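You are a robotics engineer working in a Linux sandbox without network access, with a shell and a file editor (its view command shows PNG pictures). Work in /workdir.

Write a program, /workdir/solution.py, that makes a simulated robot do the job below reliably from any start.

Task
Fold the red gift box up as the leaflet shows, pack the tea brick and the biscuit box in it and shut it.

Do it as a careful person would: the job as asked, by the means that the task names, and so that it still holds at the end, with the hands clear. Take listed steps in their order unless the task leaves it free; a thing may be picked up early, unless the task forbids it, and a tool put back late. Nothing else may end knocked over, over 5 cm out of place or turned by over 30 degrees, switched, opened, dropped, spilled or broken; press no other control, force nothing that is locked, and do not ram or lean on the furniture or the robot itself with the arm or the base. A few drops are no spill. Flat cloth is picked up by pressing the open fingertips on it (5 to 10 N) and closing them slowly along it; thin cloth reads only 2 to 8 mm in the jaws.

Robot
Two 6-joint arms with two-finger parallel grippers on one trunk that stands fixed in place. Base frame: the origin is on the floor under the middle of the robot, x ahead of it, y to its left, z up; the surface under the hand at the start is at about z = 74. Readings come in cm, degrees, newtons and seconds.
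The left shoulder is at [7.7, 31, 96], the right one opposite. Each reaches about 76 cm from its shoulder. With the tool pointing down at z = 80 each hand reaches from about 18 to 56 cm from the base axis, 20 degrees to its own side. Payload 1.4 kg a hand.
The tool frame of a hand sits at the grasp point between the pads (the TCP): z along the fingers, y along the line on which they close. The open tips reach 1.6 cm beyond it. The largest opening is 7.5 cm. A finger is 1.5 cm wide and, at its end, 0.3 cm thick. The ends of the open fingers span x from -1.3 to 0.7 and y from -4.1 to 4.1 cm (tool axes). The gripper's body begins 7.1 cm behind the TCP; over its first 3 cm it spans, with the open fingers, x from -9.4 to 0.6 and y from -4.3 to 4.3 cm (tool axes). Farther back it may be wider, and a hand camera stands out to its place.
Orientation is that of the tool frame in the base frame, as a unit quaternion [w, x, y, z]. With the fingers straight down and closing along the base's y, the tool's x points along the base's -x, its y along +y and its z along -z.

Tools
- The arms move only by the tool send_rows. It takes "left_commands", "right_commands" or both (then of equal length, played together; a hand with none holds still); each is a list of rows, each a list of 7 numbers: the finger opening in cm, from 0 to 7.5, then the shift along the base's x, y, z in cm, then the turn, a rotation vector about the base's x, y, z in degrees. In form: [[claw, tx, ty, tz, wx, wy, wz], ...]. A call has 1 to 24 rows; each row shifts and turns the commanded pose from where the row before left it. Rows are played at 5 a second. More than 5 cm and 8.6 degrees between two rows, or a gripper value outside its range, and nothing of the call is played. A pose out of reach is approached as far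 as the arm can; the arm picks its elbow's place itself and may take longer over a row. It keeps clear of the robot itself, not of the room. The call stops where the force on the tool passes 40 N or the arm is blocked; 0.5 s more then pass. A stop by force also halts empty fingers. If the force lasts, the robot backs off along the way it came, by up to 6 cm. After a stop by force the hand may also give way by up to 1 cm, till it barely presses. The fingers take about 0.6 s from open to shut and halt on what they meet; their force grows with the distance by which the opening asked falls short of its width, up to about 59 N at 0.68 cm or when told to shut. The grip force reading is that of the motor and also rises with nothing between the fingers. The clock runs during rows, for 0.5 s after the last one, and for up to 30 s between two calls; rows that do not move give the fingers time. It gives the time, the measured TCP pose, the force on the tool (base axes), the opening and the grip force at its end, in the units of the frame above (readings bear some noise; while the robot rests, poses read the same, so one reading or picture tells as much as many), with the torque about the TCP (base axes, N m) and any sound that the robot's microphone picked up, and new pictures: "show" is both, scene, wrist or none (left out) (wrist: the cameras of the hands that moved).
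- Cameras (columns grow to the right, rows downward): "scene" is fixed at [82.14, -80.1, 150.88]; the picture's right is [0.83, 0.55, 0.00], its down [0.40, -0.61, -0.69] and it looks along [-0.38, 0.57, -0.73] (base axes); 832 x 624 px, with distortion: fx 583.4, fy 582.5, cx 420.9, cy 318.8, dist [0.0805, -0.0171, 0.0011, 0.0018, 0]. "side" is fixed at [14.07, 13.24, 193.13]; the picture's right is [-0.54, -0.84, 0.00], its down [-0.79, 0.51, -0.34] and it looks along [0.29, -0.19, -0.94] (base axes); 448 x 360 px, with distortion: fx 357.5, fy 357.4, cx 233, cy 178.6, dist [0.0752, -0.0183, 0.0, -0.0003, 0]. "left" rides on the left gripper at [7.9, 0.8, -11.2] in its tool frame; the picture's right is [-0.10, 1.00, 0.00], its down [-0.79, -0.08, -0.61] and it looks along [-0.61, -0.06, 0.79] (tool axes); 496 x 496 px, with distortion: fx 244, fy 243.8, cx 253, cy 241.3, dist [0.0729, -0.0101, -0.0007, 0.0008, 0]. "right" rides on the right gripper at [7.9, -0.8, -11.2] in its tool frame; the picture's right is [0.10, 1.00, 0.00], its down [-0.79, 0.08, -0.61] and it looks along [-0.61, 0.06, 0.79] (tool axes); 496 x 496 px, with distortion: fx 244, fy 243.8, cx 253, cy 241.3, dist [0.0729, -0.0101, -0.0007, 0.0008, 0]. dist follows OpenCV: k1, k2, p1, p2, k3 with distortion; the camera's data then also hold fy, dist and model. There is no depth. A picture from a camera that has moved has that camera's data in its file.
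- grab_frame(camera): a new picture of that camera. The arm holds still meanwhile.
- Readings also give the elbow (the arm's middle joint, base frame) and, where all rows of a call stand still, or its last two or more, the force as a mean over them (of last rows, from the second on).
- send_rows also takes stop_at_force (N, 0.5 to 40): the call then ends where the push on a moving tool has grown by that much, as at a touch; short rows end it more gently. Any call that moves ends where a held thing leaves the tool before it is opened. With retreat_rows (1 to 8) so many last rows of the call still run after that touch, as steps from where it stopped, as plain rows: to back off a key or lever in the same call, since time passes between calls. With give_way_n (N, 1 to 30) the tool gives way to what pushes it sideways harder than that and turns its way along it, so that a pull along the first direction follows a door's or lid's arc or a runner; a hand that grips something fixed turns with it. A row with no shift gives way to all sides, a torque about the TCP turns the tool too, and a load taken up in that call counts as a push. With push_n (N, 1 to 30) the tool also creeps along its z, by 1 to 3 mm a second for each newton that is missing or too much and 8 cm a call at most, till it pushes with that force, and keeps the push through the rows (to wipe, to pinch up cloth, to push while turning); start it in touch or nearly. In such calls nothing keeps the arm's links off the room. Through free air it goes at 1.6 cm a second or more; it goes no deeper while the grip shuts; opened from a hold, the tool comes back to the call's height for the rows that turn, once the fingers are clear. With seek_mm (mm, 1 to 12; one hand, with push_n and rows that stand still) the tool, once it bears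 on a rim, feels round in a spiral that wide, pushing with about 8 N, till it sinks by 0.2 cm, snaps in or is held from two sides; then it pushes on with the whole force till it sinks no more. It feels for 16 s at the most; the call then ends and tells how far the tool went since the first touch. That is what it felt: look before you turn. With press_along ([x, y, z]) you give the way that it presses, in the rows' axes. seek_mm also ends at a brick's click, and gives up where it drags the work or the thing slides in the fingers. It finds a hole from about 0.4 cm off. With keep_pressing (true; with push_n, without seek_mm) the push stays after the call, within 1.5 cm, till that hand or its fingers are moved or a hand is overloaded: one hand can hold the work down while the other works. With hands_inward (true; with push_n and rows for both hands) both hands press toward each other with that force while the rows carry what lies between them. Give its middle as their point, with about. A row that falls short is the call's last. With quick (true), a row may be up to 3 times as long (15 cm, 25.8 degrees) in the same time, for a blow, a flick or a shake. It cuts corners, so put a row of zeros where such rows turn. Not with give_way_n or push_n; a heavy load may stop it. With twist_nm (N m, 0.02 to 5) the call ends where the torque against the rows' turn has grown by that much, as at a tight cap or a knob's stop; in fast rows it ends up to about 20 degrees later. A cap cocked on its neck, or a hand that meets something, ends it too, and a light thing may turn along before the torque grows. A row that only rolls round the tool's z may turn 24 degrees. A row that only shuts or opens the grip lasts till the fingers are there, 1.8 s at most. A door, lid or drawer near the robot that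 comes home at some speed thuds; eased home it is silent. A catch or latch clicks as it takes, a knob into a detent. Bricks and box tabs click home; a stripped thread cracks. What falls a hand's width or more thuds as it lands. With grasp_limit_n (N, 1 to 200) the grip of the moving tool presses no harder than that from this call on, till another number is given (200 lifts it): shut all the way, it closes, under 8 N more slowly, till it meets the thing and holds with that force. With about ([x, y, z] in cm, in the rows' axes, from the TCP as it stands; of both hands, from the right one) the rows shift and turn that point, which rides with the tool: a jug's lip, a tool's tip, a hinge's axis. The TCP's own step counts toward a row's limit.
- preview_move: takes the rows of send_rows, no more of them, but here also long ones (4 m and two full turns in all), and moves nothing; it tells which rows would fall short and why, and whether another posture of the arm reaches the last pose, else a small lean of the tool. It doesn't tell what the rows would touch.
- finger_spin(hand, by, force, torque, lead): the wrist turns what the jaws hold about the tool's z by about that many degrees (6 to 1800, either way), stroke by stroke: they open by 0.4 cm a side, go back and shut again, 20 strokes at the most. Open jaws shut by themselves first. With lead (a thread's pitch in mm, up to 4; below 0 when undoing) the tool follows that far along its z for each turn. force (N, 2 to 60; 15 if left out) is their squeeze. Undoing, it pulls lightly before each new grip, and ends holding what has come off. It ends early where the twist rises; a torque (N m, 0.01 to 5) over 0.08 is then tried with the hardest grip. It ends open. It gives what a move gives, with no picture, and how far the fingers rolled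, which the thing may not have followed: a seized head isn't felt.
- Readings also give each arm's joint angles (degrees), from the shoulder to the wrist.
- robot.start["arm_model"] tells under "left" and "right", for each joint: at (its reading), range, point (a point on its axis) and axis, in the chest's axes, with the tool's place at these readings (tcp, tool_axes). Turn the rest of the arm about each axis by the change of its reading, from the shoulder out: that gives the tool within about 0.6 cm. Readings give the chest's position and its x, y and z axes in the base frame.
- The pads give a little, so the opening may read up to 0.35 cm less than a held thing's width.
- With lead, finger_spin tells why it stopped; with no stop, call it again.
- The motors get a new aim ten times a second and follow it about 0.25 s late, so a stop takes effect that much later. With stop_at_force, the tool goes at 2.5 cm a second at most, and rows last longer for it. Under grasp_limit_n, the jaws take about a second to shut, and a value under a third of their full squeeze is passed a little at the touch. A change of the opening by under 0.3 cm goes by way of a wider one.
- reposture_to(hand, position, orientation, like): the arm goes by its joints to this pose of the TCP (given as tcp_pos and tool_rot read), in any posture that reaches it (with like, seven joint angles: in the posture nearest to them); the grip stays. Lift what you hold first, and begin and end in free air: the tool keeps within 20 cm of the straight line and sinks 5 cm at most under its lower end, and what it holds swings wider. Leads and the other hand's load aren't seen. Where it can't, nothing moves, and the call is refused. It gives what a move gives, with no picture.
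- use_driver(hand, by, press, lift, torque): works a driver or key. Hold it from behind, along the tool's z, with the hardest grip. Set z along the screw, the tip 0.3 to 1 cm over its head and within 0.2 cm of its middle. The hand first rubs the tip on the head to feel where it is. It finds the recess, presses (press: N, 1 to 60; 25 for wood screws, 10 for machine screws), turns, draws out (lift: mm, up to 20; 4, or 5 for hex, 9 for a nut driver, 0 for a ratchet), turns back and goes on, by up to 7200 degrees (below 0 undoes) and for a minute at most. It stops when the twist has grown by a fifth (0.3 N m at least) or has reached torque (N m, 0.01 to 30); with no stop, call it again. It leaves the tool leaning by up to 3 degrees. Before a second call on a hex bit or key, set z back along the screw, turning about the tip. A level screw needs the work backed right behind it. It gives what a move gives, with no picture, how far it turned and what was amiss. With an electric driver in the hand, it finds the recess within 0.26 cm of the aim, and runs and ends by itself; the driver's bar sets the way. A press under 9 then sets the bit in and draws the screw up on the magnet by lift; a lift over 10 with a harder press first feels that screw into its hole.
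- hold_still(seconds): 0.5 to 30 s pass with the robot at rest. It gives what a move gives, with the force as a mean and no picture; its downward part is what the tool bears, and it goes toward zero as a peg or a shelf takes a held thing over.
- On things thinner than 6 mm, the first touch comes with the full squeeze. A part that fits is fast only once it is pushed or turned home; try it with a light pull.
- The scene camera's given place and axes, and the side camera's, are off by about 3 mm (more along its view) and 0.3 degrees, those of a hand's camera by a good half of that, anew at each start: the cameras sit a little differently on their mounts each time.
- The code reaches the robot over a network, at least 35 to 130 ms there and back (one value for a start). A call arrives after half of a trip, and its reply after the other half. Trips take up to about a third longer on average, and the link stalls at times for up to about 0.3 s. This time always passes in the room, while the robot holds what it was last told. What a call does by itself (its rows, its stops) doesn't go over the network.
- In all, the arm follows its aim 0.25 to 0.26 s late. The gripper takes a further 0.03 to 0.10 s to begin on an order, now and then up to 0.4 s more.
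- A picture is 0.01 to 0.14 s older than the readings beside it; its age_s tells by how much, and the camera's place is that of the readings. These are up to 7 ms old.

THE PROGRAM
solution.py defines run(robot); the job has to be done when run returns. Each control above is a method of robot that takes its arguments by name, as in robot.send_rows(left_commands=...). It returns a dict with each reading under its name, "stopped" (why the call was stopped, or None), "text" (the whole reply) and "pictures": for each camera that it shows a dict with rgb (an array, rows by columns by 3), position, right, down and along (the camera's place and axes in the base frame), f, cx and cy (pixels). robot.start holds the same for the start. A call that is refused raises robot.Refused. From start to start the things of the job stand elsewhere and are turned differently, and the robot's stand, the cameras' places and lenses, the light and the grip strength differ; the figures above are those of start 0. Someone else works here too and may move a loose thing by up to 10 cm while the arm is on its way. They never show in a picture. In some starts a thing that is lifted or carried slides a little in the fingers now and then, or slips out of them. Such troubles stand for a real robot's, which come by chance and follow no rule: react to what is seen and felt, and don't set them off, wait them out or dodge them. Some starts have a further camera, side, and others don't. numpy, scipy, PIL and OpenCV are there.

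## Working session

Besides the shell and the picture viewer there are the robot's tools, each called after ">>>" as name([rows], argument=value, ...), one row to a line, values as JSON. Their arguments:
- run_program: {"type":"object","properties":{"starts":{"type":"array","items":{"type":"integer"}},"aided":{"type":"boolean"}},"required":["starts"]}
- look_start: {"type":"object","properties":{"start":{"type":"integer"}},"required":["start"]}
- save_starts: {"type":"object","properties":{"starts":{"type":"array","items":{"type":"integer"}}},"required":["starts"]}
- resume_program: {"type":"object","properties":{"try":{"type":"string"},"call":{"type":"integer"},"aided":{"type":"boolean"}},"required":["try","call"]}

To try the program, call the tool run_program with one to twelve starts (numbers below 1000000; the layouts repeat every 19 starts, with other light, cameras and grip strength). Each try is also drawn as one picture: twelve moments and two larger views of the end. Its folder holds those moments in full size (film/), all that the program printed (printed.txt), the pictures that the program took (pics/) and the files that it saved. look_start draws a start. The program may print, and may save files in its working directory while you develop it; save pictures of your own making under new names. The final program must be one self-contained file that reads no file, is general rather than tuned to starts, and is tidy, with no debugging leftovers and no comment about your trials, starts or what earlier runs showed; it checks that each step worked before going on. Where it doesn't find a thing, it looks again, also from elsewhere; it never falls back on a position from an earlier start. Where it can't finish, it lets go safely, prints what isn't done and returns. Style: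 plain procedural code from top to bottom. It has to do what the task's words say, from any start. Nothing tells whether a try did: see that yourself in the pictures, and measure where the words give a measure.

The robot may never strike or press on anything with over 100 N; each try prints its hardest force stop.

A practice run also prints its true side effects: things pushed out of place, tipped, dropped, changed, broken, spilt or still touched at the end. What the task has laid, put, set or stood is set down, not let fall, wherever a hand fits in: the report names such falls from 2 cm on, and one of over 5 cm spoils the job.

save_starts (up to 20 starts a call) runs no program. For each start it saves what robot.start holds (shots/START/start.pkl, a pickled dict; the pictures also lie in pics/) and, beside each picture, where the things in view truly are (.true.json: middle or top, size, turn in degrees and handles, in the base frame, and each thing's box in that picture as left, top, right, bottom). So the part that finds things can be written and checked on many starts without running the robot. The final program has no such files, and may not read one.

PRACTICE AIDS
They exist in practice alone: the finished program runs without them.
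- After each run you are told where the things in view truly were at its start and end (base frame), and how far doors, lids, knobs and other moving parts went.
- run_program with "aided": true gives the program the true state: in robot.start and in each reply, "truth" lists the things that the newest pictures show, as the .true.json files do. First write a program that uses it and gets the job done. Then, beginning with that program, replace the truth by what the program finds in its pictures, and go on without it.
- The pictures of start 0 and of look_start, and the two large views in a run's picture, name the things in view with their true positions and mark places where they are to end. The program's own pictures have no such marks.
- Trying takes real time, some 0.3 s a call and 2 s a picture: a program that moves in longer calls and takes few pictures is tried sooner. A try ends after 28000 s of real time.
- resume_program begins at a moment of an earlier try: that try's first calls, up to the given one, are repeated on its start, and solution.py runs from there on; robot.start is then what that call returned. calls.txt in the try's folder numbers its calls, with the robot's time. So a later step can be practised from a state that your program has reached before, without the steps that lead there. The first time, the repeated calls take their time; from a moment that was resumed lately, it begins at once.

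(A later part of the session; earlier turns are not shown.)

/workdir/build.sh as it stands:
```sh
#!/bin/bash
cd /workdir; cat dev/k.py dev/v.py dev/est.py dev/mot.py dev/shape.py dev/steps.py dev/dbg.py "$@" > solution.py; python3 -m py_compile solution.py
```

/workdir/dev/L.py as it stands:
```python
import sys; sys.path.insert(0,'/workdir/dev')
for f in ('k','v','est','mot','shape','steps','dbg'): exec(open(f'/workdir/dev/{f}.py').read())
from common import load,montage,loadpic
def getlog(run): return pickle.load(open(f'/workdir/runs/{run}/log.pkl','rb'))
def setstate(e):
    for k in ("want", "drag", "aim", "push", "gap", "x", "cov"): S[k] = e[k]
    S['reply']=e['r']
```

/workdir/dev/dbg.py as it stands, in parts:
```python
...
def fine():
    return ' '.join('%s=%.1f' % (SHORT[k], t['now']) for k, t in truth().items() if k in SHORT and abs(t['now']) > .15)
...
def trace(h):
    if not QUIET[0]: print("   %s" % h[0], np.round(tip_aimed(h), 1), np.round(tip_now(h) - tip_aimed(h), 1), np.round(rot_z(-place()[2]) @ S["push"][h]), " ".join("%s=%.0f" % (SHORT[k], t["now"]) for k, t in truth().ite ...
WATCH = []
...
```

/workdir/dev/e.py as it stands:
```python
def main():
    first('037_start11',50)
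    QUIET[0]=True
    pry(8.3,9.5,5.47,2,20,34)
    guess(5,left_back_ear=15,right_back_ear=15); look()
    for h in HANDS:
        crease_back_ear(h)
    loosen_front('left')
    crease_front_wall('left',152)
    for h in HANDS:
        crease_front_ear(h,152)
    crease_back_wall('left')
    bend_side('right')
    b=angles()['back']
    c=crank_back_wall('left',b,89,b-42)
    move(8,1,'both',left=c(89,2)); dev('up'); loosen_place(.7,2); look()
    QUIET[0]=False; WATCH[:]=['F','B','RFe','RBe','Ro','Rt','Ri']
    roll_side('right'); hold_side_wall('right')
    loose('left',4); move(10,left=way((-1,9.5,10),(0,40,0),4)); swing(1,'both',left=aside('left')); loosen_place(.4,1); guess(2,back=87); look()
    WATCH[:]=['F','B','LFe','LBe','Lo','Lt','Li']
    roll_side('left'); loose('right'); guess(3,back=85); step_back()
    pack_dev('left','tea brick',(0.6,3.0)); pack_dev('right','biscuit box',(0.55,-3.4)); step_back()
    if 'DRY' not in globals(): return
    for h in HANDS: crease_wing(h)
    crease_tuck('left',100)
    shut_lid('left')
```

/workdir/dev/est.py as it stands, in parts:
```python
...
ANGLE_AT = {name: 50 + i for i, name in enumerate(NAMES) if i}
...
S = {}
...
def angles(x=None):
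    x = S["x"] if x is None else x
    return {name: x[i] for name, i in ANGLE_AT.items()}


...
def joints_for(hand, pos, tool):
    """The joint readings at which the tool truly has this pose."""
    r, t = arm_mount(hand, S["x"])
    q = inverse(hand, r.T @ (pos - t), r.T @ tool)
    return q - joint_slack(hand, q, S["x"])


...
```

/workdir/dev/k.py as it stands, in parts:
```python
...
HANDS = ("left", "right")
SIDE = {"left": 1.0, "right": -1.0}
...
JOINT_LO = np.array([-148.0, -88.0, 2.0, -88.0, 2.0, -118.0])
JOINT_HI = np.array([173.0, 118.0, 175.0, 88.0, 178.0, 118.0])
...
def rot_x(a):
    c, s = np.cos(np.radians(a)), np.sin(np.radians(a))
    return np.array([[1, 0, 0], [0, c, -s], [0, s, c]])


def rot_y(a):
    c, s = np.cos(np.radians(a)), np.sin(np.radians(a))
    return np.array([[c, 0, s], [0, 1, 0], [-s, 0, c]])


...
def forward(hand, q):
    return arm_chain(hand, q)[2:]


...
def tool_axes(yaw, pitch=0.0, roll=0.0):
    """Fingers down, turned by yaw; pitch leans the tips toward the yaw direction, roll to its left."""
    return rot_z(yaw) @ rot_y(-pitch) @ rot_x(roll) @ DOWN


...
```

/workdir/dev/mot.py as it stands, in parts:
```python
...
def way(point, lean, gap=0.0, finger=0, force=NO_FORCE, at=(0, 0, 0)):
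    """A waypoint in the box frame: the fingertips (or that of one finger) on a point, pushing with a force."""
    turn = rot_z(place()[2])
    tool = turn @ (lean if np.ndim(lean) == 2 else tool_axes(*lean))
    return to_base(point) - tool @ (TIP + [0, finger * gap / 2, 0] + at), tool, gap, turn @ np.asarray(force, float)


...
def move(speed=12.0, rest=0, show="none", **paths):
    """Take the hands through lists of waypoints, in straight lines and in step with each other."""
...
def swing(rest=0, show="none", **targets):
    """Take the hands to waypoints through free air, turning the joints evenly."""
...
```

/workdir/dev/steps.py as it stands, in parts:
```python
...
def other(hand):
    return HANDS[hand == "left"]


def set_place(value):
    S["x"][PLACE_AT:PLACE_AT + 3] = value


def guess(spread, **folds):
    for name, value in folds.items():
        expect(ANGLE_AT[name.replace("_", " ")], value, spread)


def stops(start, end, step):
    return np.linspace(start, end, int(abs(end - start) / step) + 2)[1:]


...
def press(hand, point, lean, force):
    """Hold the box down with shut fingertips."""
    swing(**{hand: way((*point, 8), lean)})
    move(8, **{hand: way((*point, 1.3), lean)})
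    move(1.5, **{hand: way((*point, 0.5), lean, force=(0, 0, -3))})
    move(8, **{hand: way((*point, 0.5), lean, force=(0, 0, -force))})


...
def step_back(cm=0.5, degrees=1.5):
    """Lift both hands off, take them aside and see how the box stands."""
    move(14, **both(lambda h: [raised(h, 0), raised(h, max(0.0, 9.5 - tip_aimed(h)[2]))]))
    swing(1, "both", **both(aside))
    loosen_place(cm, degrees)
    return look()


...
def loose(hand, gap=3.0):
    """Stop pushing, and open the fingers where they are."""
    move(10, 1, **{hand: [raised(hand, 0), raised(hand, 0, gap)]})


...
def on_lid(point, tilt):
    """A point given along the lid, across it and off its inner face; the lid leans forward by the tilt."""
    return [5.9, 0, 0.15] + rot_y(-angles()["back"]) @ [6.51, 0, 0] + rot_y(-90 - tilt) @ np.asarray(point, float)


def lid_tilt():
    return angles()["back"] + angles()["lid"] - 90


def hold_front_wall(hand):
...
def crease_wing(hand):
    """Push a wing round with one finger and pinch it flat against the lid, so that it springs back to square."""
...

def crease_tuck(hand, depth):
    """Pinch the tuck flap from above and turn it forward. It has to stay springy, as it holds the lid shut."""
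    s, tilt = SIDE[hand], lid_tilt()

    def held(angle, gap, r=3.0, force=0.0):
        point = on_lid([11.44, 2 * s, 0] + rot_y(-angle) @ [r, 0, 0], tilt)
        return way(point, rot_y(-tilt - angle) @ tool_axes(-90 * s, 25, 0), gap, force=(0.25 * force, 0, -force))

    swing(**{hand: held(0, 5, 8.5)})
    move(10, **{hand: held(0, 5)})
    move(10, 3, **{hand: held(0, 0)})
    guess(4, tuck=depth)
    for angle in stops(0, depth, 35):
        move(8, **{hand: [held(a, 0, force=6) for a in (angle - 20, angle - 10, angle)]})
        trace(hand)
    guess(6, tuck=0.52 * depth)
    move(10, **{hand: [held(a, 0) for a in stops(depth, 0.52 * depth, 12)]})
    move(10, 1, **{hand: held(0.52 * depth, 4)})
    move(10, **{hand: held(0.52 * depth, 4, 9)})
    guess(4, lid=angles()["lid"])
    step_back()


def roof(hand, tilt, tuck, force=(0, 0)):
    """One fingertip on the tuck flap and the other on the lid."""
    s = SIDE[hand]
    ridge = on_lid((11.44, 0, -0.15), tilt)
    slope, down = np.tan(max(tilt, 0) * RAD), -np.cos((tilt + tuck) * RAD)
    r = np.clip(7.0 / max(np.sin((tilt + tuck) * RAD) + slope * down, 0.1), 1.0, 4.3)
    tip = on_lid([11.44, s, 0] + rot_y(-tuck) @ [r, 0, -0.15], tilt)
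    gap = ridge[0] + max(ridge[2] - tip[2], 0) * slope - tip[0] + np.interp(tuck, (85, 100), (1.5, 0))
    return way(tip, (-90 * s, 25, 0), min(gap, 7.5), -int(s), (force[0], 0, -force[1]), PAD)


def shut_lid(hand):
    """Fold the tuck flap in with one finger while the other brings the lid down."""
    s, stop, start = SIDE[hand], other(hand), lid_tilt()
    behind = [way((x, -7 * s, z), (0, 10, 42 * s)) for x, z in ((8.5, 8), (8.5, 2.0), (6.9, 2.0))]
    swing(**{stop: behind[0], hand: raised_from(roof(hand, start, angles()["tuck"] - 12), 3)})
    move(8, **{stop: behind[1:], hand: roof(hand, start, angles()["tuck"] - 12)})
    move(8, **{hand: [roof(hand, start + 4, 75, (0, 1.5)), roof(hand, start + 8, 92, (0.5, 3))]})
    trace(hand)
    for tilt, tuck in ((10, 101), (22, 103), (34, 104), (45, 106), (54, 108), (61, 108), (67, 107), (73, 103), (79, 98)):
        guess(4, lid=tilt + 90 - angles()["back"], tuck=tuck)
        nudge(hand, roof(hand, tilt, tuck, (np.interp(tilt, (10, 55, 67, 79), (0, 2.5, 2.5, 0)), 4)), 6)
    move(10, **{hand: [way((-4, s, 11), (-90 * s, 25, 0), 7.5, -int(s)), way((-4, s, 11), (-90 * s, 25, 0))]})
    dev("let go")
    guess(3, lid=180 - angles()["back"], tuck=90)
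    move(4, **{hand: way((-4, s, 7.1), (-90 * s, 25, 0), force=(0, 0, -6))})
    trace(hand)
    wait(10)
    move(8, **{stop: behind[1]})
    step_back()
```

```bash
cd /workdir && python3 - <<'E'
p='/workdir/dev/steps.py'; t=open(p).read()
a=t.index('def crease_tuck'); b=t.index('def roof(')
t=t[:a]+'''def crease_tuck(hand, depth):
    """Pinch the tuck flap and turn it forward. It has to stay springy, as it holds the lid shut."""
    s, start = SIDE[hand], lid_tilt()

    def held(angle, gap, back=0.0):
        tilt = start - angle / 10
        point = on_lid([11.44, 3 * s, 0] + rot_y(-angle) @ [2.6, 0, 0], tilt)
        return way(point, rot_y(-tilt - angle) @ tool_axes(-90 * s, 50, 0), gap, at=(0, 0, back))

    hold_front_wall(other(hand))
    swing(**{hand: held(0, 5, 7)})
    move(10, **{hand: held(0, 5)})
    move(10, 3, **{hand: held(0, 0)})
    guess(4, tuck=depth)
    for angle in stops(0, depth, 35):
        move(8, **{hand: [held(a, 0) for a in (angle - 20, angle - 10, angle)]})
        trace(hand)
    guess(6, tuck=0.52 * depth)
    move(10, **{hand: [held(a, 0) for a in stops(depth, 0.52 * depth, 12)]})
    move(10, 1, **{hand: held(0.52 * depth, 4)})
    move(10, **{hand: held(0.52 * depth, 4, 7)})
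    loose(other(hand))
    guess(4, lid=angles()["lid"])
    step_back()


'''+t[b:]
open(p,'w').write(t)
p='/workdir/dev/e.py'; t=open(p).read()
t=t[:t.index("    if 'DRY' not in")]+'''    WATCH[:]=['B','lid','tuck','Lw','Rw']
    for h in HANDS: crease_wing(h)
    crease_tuck('right',97)
    shut_lid('left')
'''
open(p,'w').write(t)
E
./build.sh dev/e.py && time python3 dev/dry.py 11
```

```text
dry calls 264 time 609
CARD -1.3 right finger tuck 50 of 8 | move(10, **{hand: [held(a, 0) for a in stops(depth, 0.52 * depth, 12)]
CARD -1.1 right finger tuck 97 of 6 | move(8, **{hand: [held(a, 0) for a in (angle - 20, angle - 10, angle)]
CARD -0.8 right finger back 85 of 5 | move(8, **{stop: behind[1:], hand: roof(hand, start, angles()["tuck"] 
CARD -0.6 left finger left wing 95 of 7 | move(8, **{hand: [pinch(1.2), pinch(5.0), behind(105), behind(75)]})
CARD -0.5 left finger tuck 0 of 3 | move(6, 2, **{hand: pinch(0.0)})
CARD -0.4 left finger front 87 of 5 | move(10, 3, **{hand: at(3.6, 0)})
CARD -0.4 left finger front 87 of 3 | move(10, **{hand: at(3.6, 0, 14)})
CARD -0.4 left finger front 87 of 6 | move(10, 1, **{hand: [raised(hand, 0), raised(hand, 0, gap)]})
CARD -0.3 right finger back 85 of 4 | move(14, **both(lambda h: [raised(h, 0), raised(h, max(0.0, 9.5 - tip_
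CARD -0.3 right finger tuck 0 of 6 | move(10, 3, **{hand: held(0, 0)})
real	0m10.717s
user	0m10.745s
sys	0m0.152s
```

```bash
cd /workdir && sed -i 's/behind = \[way((x, -7 \* s, z), (0, 10, 42 \* s))/behind = [way((x, -7 * s, z), (0, -8, 42 * s))/' dev/steps.py && ./build.sh dev/e.py && python3 dev/dry.py 11 | grep -v "CARD.*finger"; python3 dev/dry.py 11 | grep "back 85"
```

```text
dry calls 264 time 610
CARD 0.0 left wrist tuck 50 of 4 | move(14, **both(lambda h: [raised(h, 0), raised(h, max(0.0, 9.5 - tip_
CARD -0.2 right finger back 85 of 5 | move(8, **{stop: behind[1:], hand: roof(hand, start, angles()["tuck"] 
```

>>> resume_program(try="037_start11", call=50, aided=true)

```text
start 11: the program ran to its end; ended at 613 s after 268 calls; force stops 0; side effects: gift box front is still touched; gift box right inner is still touched; picture: runs/045_start11/film.png
truly, at the start (base frame, cm): red gift box middle [37.1, 5.5, 74.1], turned -77.0 degrees; tea brick middle [39.8, 43.6, 75.0], turned 19.0 degrees; red gift box inside top [37.5, 5.6, 74.3], turned -77.0 degrees; biscuit box middle [48.0, -23.2, 74.9], turned -136.0 degrees; red gift box left inner wall middle [32.4, 25.1, 74.1], turned to 0.0 degrees (shut 90.0, open 0.0); red gift box left wall top middle [33.2, 21.7, 74.1], turned to 0.0 degrees (shut 90.0, open 0.0); red gift box right inner wall middle [41.7, -14.2, 74.1], turned to 0.0 degrees (shut 90.0, open 0.0); red gift box left outer wall middle [34.1, 18.2, 74.1], turned to -0.0 degrees (shut 90.0, open 0.0); red gift box left front ear middle [25.5, 15.2, 74.1], turned to -0.0 degrees (shut 90.0, open 0.0); red gift box right wall top middle [40.9, -10.8, 74.1], turned to 0.0 degrees (shut 90.0, open 0.0); red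 gift box right front ear middle [31.1, -8.4, 74.1], turned to -0.0 degrees (shut 90.0, open 0.0); red gift box left back ear middle [43.1, 19.4, 74.1], turned to 0.0 degrees (shut 90.0, open 0.0)
truly, at the end (base frame, cm): red gift box middle [40.2, 9.8, 80.7], turned -112.0 degrees; tea brick middle [47.1, 10.3, 75.6], turned 159.0 degrees; red gift box inside top [40.3, 9.8, 80.2], turned -112.0 degrees; biscuit box middle [39.7, 5.8, 80.0], turned -25.0 degrees; red gift box right back ear middle [39.2, 0.1, 77.1], turned to 93.2 degrees (shut 90.0, open 0.0); red gift box front wall middle [43.7, 8.3, 86.1], turned to 91.2 degrees (shut 90.0, open 0.0); red gift box right lid wing middle [46.8, -4.8, 74.2], turned to 2.4 degrees (shut 90.0, open 0.0); red gift box right inner wall middle [40.7, -3.9, 79.9], turned to 90.9 degrees (shut 90.0, open 0.0); red gift box right outer wall middle [37.2, -2.5, 80.4], turned to 34.6 degrees (shut 90.0, open 0.0); red gift box right front ear middle [39.8, -0.2, 83.4], turned to 91.4 degrees (shut 90.0, open 0.0); red gift box right wall top middle [38.2, -5.9, 80.1], turned to 29.8 degrees (shut 90.0, open 0.0); red gift box back wall middle [42.6, 8.9, 74.5], turned to 91.2 degrees (shut 90.0, open 0.0); red gift box lid middle [50.9, 5.5, 74.2], turned to 5.3 degrees (shut 90.0, open 0.0); red gift box left front ear middle [46.8, 17.3, 83.6], turned to 89.5 degrees (shut 90.0, open 0.0); red gift box left inner wall middle [46.6, 17.0, 80.3], turned to 92.5 degrees (shut 90.0, open 0.0); red gift box left outer wall middle [46.8, 17.7, 80.4], turned to 89.6 degrees (shut 90.0, open 0.0)
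truly, parts that move: red gift box left inner wall turns from 90 (shut) to 0 (open) degrees: 0 at the start, 0 to 105.8 on the way, 92.5 at the end; red gift box left wall top turns from 90 (shut) to 0 (open) degrees: 0 at the start, 0 to 99.2 on the way, 86.9 at the end; red gift box right inner wall turns from 90 (shut) to 0 (open) degrees: 0 at the start, 0 to 134.2 on the way, 90.9 at the end; red gift box left outer wall turns from 90 (shut) to 0 (open) degrees: -0 at the start, -0.1 to 90.4 on the way, 89.6 at the end; red gift box left front ear turns from 90 (shut) to 0 (open) degrees: -0 at the start, -28.2 to 154.2 on the way, 89.5 at the end; red gift box right wall top turns from 90 (shut) to 0 (open) degrees: 0 at the start, 0 to 56.4 on the way, 29.8 at the end; red gift box right front ear turns from 90 (shut) to 0 (open) degrees: -0 at the start, -28.2 to 153.2 on the way, 91.4 at the end; red gift box left back ear turns from 90 (shut) to 0 (open) degrees: 0 at the start, 0 to 172 on the way, 89.9 at the end
)
   r [ 0.6 -3.4  1.2] [-0.9 -0.4 -0.7] [ 0.  0. -2.] F=90 B=84 Li=92 LFe=90 Lo=90 Lt=87
biscuit box (array([ 0.6 , -3.83,  1.2 ]), 178.0)
#253 look 0.35 [38.1  9.  -1.7] ([38.0, 8.9], -1.0, 0) F 90/? B 83/? LFe 87/90 LBe 94/90 Lo 91/90 Lt 90/87 Li 90/92 RFe 91/92 RBe 95/93 Ro 90/45 Rt 90/26 Ri 90/70
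   l [ 9.2 13.1 12.7] [-0.2 -0.  -0.2] [-0. -0.  0.] Lw=1 B=84
   l [ 8.3 13.1 12.8] [-0.6 -0.2 -0.3] [-3. -1.  0.] Lw=13 B=84
   l [ 7.7 12.4 12.8] [-0.1 -0.1 -0.1] [-2. -2.  0.] Lw=13 B=89
   l [ 7.1 10.8 12.9] [ 0.7 -0.   0.1] [-1. -3.  0.] Lw=12 B=91 lid=6
   l [ 6.6  9.1 13. ] [1.4 0.1 0.2] [-0. -3.  0.] Lw=11 lid=7 B=91
   l [ 6.7  7.4 13. ] [1.4 0.  0.3] [ 1. -3. -0.] Lw=14 lid=8 B=91
   l [ 7.2  5.5 12.9] [0.2 0.3 0.1] [0. 0. 0.] Lw=3 lid=2 B=89
#273 look 0.33 [38.   9.2 -0.1] ([38.0, 9.2], 0.0, 0) F 90/? B 83/? LFe 87/90 LBe 94/90 Lo 92/90 Lt 90/87 Li 90/92 Lw 95/3 RFe 91/92 RBe 95/93 Ro 90/45 Rt 90/26 Ri 90/71
   r [  9.5 -13.3  12.6] [-0.7 -0.4 -1.6] [-0.  0.  0.] Rw=3 B=84
   r [  8.5 -13.1  12.7] [-1.  -0.3 -1.5] [-3.  1.  0.] Rw=16 B=84
   r [  7.8 -12.2  12.8] [-0.1 -0.6 -1.4] [-2.  2.  0.] Rw=17 B=86
   r [  7.3 -10.8  12.9] [ 1.1 -0.7 -1.1] [-1.  3.  0.] Rw=14 B=87
   r [ 6.8 -9.2 13. ] [ 1.7 -0.9 -0.9] [-0.  3.  0.] Rw=12 lid=11 B=87
   r [ 6.9 -7.4 12.9] [ 2.  -1.1 -0.8] [ 1.  3. -0.] Rw=16 lid=11 B=86
   r [ 7.4 -5.6 12.9] [-0.  -0.6 -1.2] [0. 0. 0.] Rw=11 lid=5 tuck=-1 B=86
#293 look 0.29 [37.2  8.8 -3.1] ([37.1, 8.8], -3.0, 0) F 90/? B 83/? LFe 87/90 LBe 94/90 Lo 91/90 Lt 90/87 Li 90/92 Lw 95/3 RFe 91/92 RBe 95/93 Ro 90/43 Rt 90/27 Ri 90/72 Rw 95/5
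   r [ 8.2 -3.  20.2] [-1.4 -0.7 -1.3] [0. 0. 0.] tuck=22 lid=2 Rw=5 B=84
   r [ 7.8 -3.  19.3] [-0.4 -0.6 -0.9] [0. 0. 0.] tuck=58 lid=-3 Rw=5 B=84
   r [ 7.8 -3.  18. ] [-0.2 -0.6 -0.2] [0. 0. 0.] tuck=92 lid=-5 Rw=5 B=84
#309 look 0.31 [37.   8.8 -3.1] ([36.9, 8.8], -3.0, 0) F 90/? B 83/? tuck 50/? LFe 87/90 LBe 94/90 Lo 92/90 Lt 90/87 Li 90/92 Lw 95/3 RFe 90/91 RBe 95/93 Ro 90/43 Rt 90/27 Ri 90/72 Rw 95/5
   l [ 5.2  0.5 18.4] [-0.3  0.4 -1. ] [ 0. -0. -3.] Rw=2 B=84 tuck=44
   l [ 2.8  0.5 16.7] [-0.7  0.7 -1.2] [ 0.  0. -4.] Rw=2 B=84
   l [ 1.1  0.5 15.1] [ 0.1  0.2 -0.3] [ 1. -0. -2.] Rw=2 B=84
   l [-0.1  0.5 13.3] [ 0.5 -0.   0.1] [ 1. -0. -1.] Rw=2 B=84
   l [-0.6  0.5 11.3] [ 1.5 -0.3  0.9] [ 1. -0. -1.] Rw=2 B=88
   l [-0.5  0.4  9.5] [ 1.5 -0.5  2.4] [ 1. -1. -2.] Rw=2 B=91
   l [-0.5  0.4  8.9] [ 2.4 -1.   3. ] [  1.  -2. -10.] Rw=2 B=91 lid=5
TROUBLE the left hand is held back
```

```bash
cd /workdir && head -c 7500 runs/045_start11/printed.txt
```

```text
#61 look 0.79 [39.4 11.4  0.3] ([39.4, 11.4], 0.0, 0) LBe 13/13 Lt 16/4 Li 1/12 RBe 14/14 Rt 13/3 Ri -0/11
#72 look 0.89 [39.4 11.4  0.3] ([39.4, 11.4], 0.0, 0) LBe 95/93 Lt 16/4 Li 1/12 RBe 14/14 Rt 13/3 Ri 0/11
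#83 look 0.90 [39.4 11.4  0.3] ([39.4, 11.4], 0.0, 0) LBe 96/93 Lt 16/4 Li 1/12 RBe 95/93 Rt 13/3 Ri 0/11
   tipped LBe=87 F=46 B=10 Lt=4 Ro=4 Li=12 Rt=3 46
#97 look 0.89 [39.8 11.  -0.1] ([39.8, 11.0], 0.0, 0) F 22/21 LBe 95/89 Lt 16/4 Li 1/12 RBe 95/93 Rt 13/3 Ri 1/11
#118 look 0.79 [39.8 11.  -0.2] ([39.8, 11.1], 0.0, 0) F 90/88 LFe -0/-13 LBe 95/89 Lt 16/4 Li 1/12 RFe -0/-13 RBe 95/93 Rt 13/3 Ri 1/11
   twisted LFe=154 Rt=3 F=91 Ri=11 RFe=-13 RBe=93 Lt=4 LBe=89 Li=12 
#131 look 0.85 [39.1 11.3  1.9] ([39.2, 11.3], 2.0, 0) F 90/88 LFe 88/91 LBe 95/89 Lt 16/4 Li 2/12 RFe -0/-13 RBe 95/93 Rt 13/3 Ri 1/11
   twisted RFe=153 Lt=4 LFe=91 F=92 Li=12 LBe=89 Rt=3 RBe=93 Ri=11 
#144 look 0.91 [38.5 11.  -0.2] ([38.6, 11.0], 0.0, 0) F 90/88 LFe 88/91 LBe 95/89 Lt 16/4 Li 2/12 RFe 90/91 RBe 95/93 Rt 13/3 Ri 1/11
   free LBe=91 RFe=91 F=88 RBe=93 B=25 LFe=91 Rt=3 Lt=4 
   free LBe=91 RFe=91 F=88 RBe=93 LFe=91 B=46 Rt=3 Lt=4 
#168 look 0.83 [38.5 11.1 -0.3] ([38.6, 11.1], 0.0, 0) F 90/? B 46/? LFe 88/91 LBe 94/91 Lt 16/4 Li 2/12 RFe 91/91 RBe 95/93 Rt 12/3 Ri 1/11
   raised Ri=21 LFe=91 Rt=11 F=88 LBe=91 RFe=91 Ro=85 B=46 RBe=93 Lt=4 Li=12 
   bent Ri=54 Rt=16 LFe=91 F=88 RFe=103 Ro=91 LBe=91 B=46 RBe=96 Lt=4 Li=12 
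#180 look 0.79 [38.5 11.1 -0.3] ([38.6, 11.1], 0.0, 0) F 90/? B 46/? LFe 88/91 LBe 94/91 Lt 15/4 Li 3/12 RFe 91/92 RBe 95/93 Ro 49/50 Rt 17/8 Ri 22/29
   up LBe=91 LFe=91 Lt=4 B=89 Li=12 Ri=29 F=88 Rt=8 
#187 look 0.50 [38.1 11.  -0.4] ([38.2, 10.9], 0.0, 0) F 90/88 B 89/89 LFe 87/91 LBe 94/91 Lt 15/4 Li 3/12 RFe 91/? RBe 95/? Ro 49/? Rt 17/8 Ri 22/29
   r [-0.9 -8.3  6.2] [-0.1 -0.5 -0.7] [ 0.  0. -2.] Rt=24 Ri=76 Ro=90 RFe=92 RBe=93 B=89
   r [-0.5 -7.3  6.1] [-0.4  0.1 -0.5] [ 0.  1. -2.] Ri=82 Rt=22 RFe=92 Ro=90 RBe=93 F=88
   r [-0.5 -7.4  5.4] [-0.3  0.2 -0.3] [-0.  2. -2.] Ri=92 Rt=22 Ro=90 RFe=92 RBe=93 F=88
   r [-0.4 -7.6  4.5] [-0.1  0.  -0.2] [ 0.  2. -2.] Ri=106 Rt=22 Ro=90 RFe=92 RBe=93 F=88 B=90
   r [-0.4 -7.9  3.6] [-0.1  0.2 -0.3] [ 0.  1. -2.] Ri=120 Ro=90 Rt=20 RFe=92 RBe=93 F=88 B=90
   r [-0.5 -8.3  2.8] [ 0.1  0.2 -0.5] [-0.  1. -2.] Ri=134 Ro=90 RFe=90 Rt=19 RBe=90 F=88 B=90
   r [-0.5 -8.9  2.3] [ 0.   0.3 -0.1] [ 0.  0. -2.] Ri=133 Ro=90 RFe=90 Rt=29 RBe=90 F=88 B=90
   r [-0.4 -9.3  2.1] [0.1 0.2 0. ] [ 0.  0. -2.] Ri=123 Ro=90 RFe=90 Rt=50 RBe=90 B=90 F=88
   r [-0.4 -9.5  2.2] [ 0.1  0.2 -0.2] [ 0.  0. -3.] Ro=90 Ri=123 RFe=90 Rt=56 RBe=90 B=90 F=88
   r [-0.4 -9.6  7.1] [-0.7 -0.4 -0.5] [  0.   0. -10.] Ri=87 Rt=32 RFe=89 Ro=59 RBe=89 B=90
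#210 look 0.48 [38.2 10.9 -0.8] ([38.2, 10.9], -1.0, 0) F 90/89 B 89/90 LFe 87/? LBe 94/? Lt 15/? Li 3/12 RFe 91/126 RBe 95/124 Ro 90/63 Rt 90/26 Ri 90/92
   raised Li=20 Lt=11 LFe=91 Lo=86 F=89 
   l [-1.1  8.1  6.2] [-0.2  0.  -0.3] [-0. -0. -2.] Lt=57 Li=36 LFe=91 Lo=90 LBe=90
   l [-0.5  7.3  6.1] [-0.9  0.  -0.6] [-0. -1. -2.] Lt=71 Li=34 LFe=91 Lo=90 LBe=90 F=89
   l [-0.5  7.4  5.4] [-0.7 -0.  -0.5] [-0. -2. -2.] Li=33 Lt=81 LFe=91 Lo=90 LBe=90 F=90
   l [-0.4  7.6  4.5] [-0.5  0.  -0.3] [ 0. -2. -2.] Li=33 Lt=93 LFe=91 Lo=90 LBe=90 F=90
   l [-0.4  7.9  3.6] [-0.3  0.1 -0.2] [-0. -1. -2.] Li=42 LFe=91 Lo=90 Lt=99 LBe=90 F=90
   l [-0.5  8.3  2.8] [-0.2  0.1 -0.1] [ 0. -1. -2.] Li=54 Lo=90 LFe=91 Lt=99 LBe=90 F=90
   l [-0.4  8.9  2.3] [-0.2 -0.   0.3] [ 0. -0. -2.] Li=68 Lo=90 LFe=91 Lt=94 LBe=90 F=90
   l [-0.4  9.3  2.1] [-0.2 -0.1  0.6] [ 0. -0. -2.] Li=96 Lo=90 LFe=91 Lt=74 LBe=90 F=90
   l [-0.4  9.5  2.2] [-0.1  0.2  0.4] [ 0.  0. -3.] Li=106 Lo=90 LFe=90 Lt=74 LBe=90 F=90
   ! heard click, click
   l [-0.4  9.5  7.1] [-0.7 -0.  -0. ] [  0.   0. -10.] Lt=87 LFe=90 Li=92 Lo=90 LBe=90
#230 look 0.43 [37.9  9.  -2.1] ([37.9, 8.9], -2.0, 0) F 90/? B 83/? LFe 87/90 LBe 94/90 Lo 91/90 Lt 90/87 Li 90/92 RFe 91/92 RBe 95/93 Ro 90/50 Rt 90/27 Ri 90/73
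   l [0.6 3.  1.2] [-0.7  0.2 -0.1] [ 0.  0. -2.] F=90 Li=92 Lo=90 LFe=90 Lt=87 B=84 LBe=90
tea brick (array([0.55, 3.07, 1.3 ]), -2.0)
   r [ 0.6 -3.4  1.2] [-0.9 -0.4 -0.7] [ 0.  0. -2.] F=90 B=84 Li=92 LFe=90 Lo=90 Lt=87
biscuit box (array([ 0.6 , -3.83,  1.2 ]), 178.0)
#253 look 0.35 [38.1  9.  -1.7] ([38.0, 8.9], -1.0, 0) F 90/? B 83/? LFe 87/90 LBe 94/90 Lo 91/90 Lt 90/87 Li 90/92 RFe 91/92 RBe 95/93 Ro 90/45 Rt 90/26 Ri 90/70
   l [ 9.2 13.1 12.7] [-0.2 -0.  -0.2] [-0. -0.  0.] Lw=1 B=84
   l [ 8.3 13.1 12.8] [-0.6 -0.2 -0.3] [-3. -1.  0.] Lw=13 B=84
   l [ 7.7 12.4 12.8] [-0.1 -0.1 -0.1] [-2. -2.  0.] Lw=13 B=89
   l [ 7.1 10.8 12.9] [ 0.7 -0.   0.1] [-1. -3.  0.] Lw=12 B=91 lid=6
   l [ 6.6  9.1 13. ] [1.4 0.1 0.2] [-0. -3.  0.] Lw=11 lid=7 B=91
   l [ 6.7  7.4 13. ] [1.4 0.  0.3] [ 1. -3. -0.] Lw=14 lid=8 B=91
   l [ 7.2  5.5 12.9] [0.2 0.3 0.1] [0. 0. 0.] Lw=3 lid=2 B=89
#273 look 0.33 [38.   9.2 -0.1] ([38.0, 9.2], 0.0, 0) F 90/? B 83/? LFe 87/90 LBe 94/90 Lo 92/90 Lt 90/87 Li 90/92 Lw 95/3 RFe 91/92 RBe 95/93 Ro 90/45 Rt 90/26 Ri 90/71
   r [  9.5 -13.3  12.6] [-0.7 -0.4 -1.6] [-0.  0.  0.] Rw=3 B=84
   r [  8.5 -13.1  12.7] [-1.  -0.3 -1.5] [-3.  1.  0.] Rw=16 B=84
   r [  7.8 -12.2  12.8] [-0.1 -0.6 -1.4] [-2.  2.  0.] Rw=17 B=86
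   r [  7.3 -10.8  12.9] [ 1.1 -0.7 -1.1] [-1.  3.  0.] Rw=14 B=87
   r [ 6.8 -9.2 13. ] [ 1.7 -0.9 -0.9] [-0.  3.  0.] Rw=12 lid=11 B=87
   r [ 6.9 -7.4 12.9] [ 2.  -1.1 -0.8] [ 1.  3. -0.] Rw=16 lid=11 B=86
   r [ 7.4 -5.6 12.9] [-0.  -0.6 -1.2] [0. 0. 0.] Rw=11 lid=5 tuck=-1 B=86
#293 look 0.29 [37.2  8.8 -3.1] ([37.1, 8.8], -3.0, 0) F 90/? B 83/? LFe 87/90 LBe 94/90 Lo 91/90 Lt 90/87 Li 90/92 Lw 95/3 RFe 91/92 RBe 95/93 Ro 90/43 Rt 90/27 Ri 90/72 Rw 95/5
   r [ 8.2 -3.  20.2] [-1.4 -0.7 -1.3] [0. 0. 0.] tuck=22 lid=2 Rw=5 B=84
   r [ 7.8 -3.  19.3] [-0.4 -0.6 -0.9] [0. 0. 0.] tuck=58 lid=-3 Rw=5 B=84
   r [ 7.8 -3.  18. ] [-0.2 -0.6 -0.2] [0. 0. 0.] tuck=92 lid=-5 Rw=5 B=84
#309 look 0.31 [37.   8.8 -3.1] ([36.9, 8.8], -3.0, 0) F 90/? B 83/? tuck 50/? LFe 87/90 LBe 94/90 Lo 92/90 Lt 90/87 Li 90/92 Lw 95/3 RFe 90/91 RBe 95/93 Ro 90/43 Rt 90/27 Ri 90/72 Rw 95/5
   l [ 5.2  0.5 18.4] [-0.3  0.4 -1. ] [ 0. -0. -3.] Rw=2 B=84 tuck=44
   l [ 2.8  0.5 16.7] [-0.7  0.7 -1.2] [ 0.  0. -4.] Rw=2 B=84
   l [ 1.1  0.5 15.1] [ 0.1  0.2 -0.3] [ 1. -0. -2.] Rw=2 B=84
   l [-0.1  0.5 13.3] [ 0.5 -0.   0.1] [ 1. -0. -1.] Rw=2 B=84
   l [-0.6  0.5 11.3] [ 1.5 -0.3  0.9] [ 1. -0. -1.] Rw=2 B=88
   l [-0.5  0.4  9.5] [ 1.5 -0.5  2.4] [ 1. -1. -2.] Rw=2 B=91
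   l [-0.5  0.4  8.9] [ 2.4 -1.   3. ] [  1.  -2. -10.] Rw=2 B=91 lid=5
TROUBLE the left hand is held back
```

View /workdir/runs/045_start11/film.png

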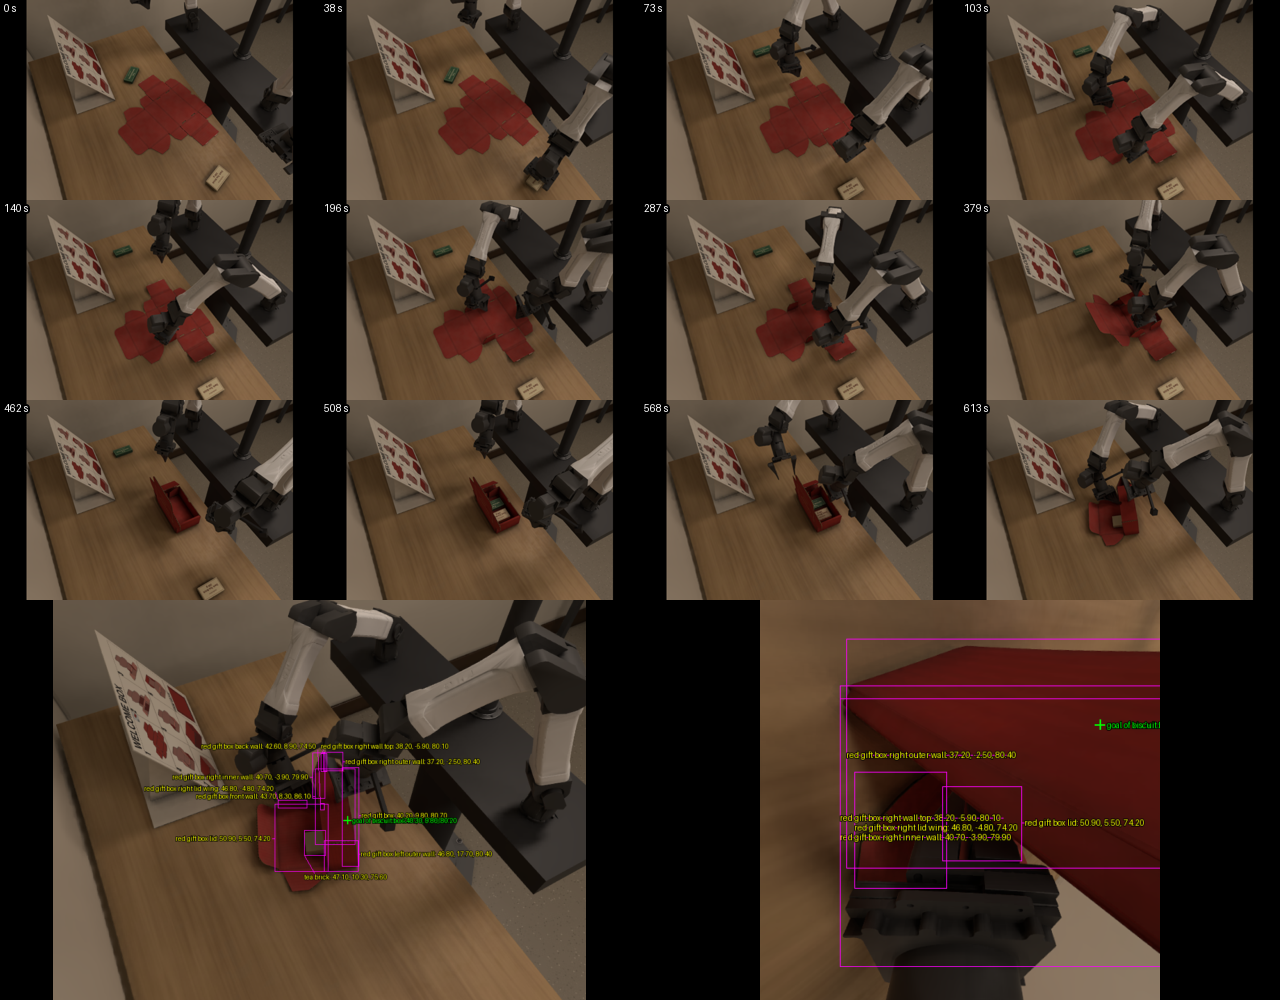

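```bash
cd /workdir
cat > /tmp/s1.py <<'E'
exec(open('/workdir/dev/L.py').read())
L=getlog('038_start11'); setstate(L[-1]); set_place((38.5,10.5,0))
S['x'][ANGLE_AT['back']]=85; S['x'][ANGLE_AT['lid']]=0
for hand in HANDS:
  s=SIDE[hand]
  for pitch in (20,30,40,50,60,70):
      out=[]
      for ang in (0,25,50,75,100,125,140,150):
        tilt=-5
        point = on_lid([6.5, 8.7*s, 0] + rot_x(s*ang) @ [0, 3.5*s, 0], tilt)
        wp=way(point, rot_y(-tilt) @ tool_axes(s*(ang-90), pitch, 0))
        q=joints_for(hand,*wp[:2]); r=np.minimum(q-JOINT_LO,JOINT_HI-q); r[2]=min(r[2],q[2]-18)
        out.append('%4.0f(j%d)'%(r.min(),r.argmin()+1))
      print(hand,pitch,*out)
E
python3 /tmp/s1.py; sed -n 185,212p runs/045_start11/calls.txt | cut -c1-80
```

```text
left 20   22(j4)   34(j4)   43(j4)   46(j4)   43(j4)   34(j4)   27(j4)   22(j4)
left 30   22(j4)   42(j4)   56(j4)   59(j3)   55(j4)   42(j4)   31(j4)   22(j4)
left 40   22(j4)   50(j4)   52(j3)   47(j3)   53(j3)   49(j4)   33(j4)   21(j4)
left 50   19(j4)   43(j5)   42(j3)   35(j3)   42(j3)   44(j5)   33(j6)   19(j6)
left 60   12(j6)   33(j5)   32(j3)   24(j3)   33(j3)   34(j5)   28(j6)   11(j6)
left 70   -1(j6)   23(j5)   22(j3)   15(j3)   24(j3)   24(j5)   20(j6)   -1(j6)
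right 20   21(j4)   33(j4)   37(j4)   33(j4)   22(j4)    0(j4)  -11(j4)  -14(j4)
right 30   33(j4)   49(j4)   55(j4)   50(j4)   34(j4)    6(j4)  -13(j4)  -17(j4)
right 40   43(j4)   65(j5)   71(j3)   66(j4)   45(j4)    9(j4)  -15(j4)  -21(j4)
right 50   42(j5)   60(j5)   57(j3)   64(j3)   48(j5)    9(j4)  -19(j4)  -27(j4)
right 60   33(j5)   54(j3)   46(j3)   53(j3)   38(j5)    8(j4)  -25(j4)  -34(j4)
right 70   24(j5)   44(j3)   36(j3)   44(j3)   29(j5)    2(j4)  -34(j4)  -43(j4)
185 394.2 s send_rows
186 395.4 s send_rows
187 396.4 s send_rows
188 398.8 s send_rows
189 399.7 s send_rows
190 402.6 s send_rows
191 403.6 s send_rows
192 404.6 s send_rows
193 405.4 s send_rows
194 406.7 s send_rows
195 408.2 s send_rows
196 409.0 s send_rows
197 410.7 s send_rows
198 411.7 s send_rows
199 412.4 s send_rows
200 413.8 s send_rows
201 416.0 s send_rows
202 417.4 s send_rows
203 418.4 s send_rows
204 419.5 s send_rows
205 421.3 s send_rows
206 422.9 s send_rows
207 423.8 s send_rows
208 425.4 s send_rows
209 426.8 s send_rows
210 429.5 s send_rows
211 432.1 s send_rows
212 433.6 s send_rows
```

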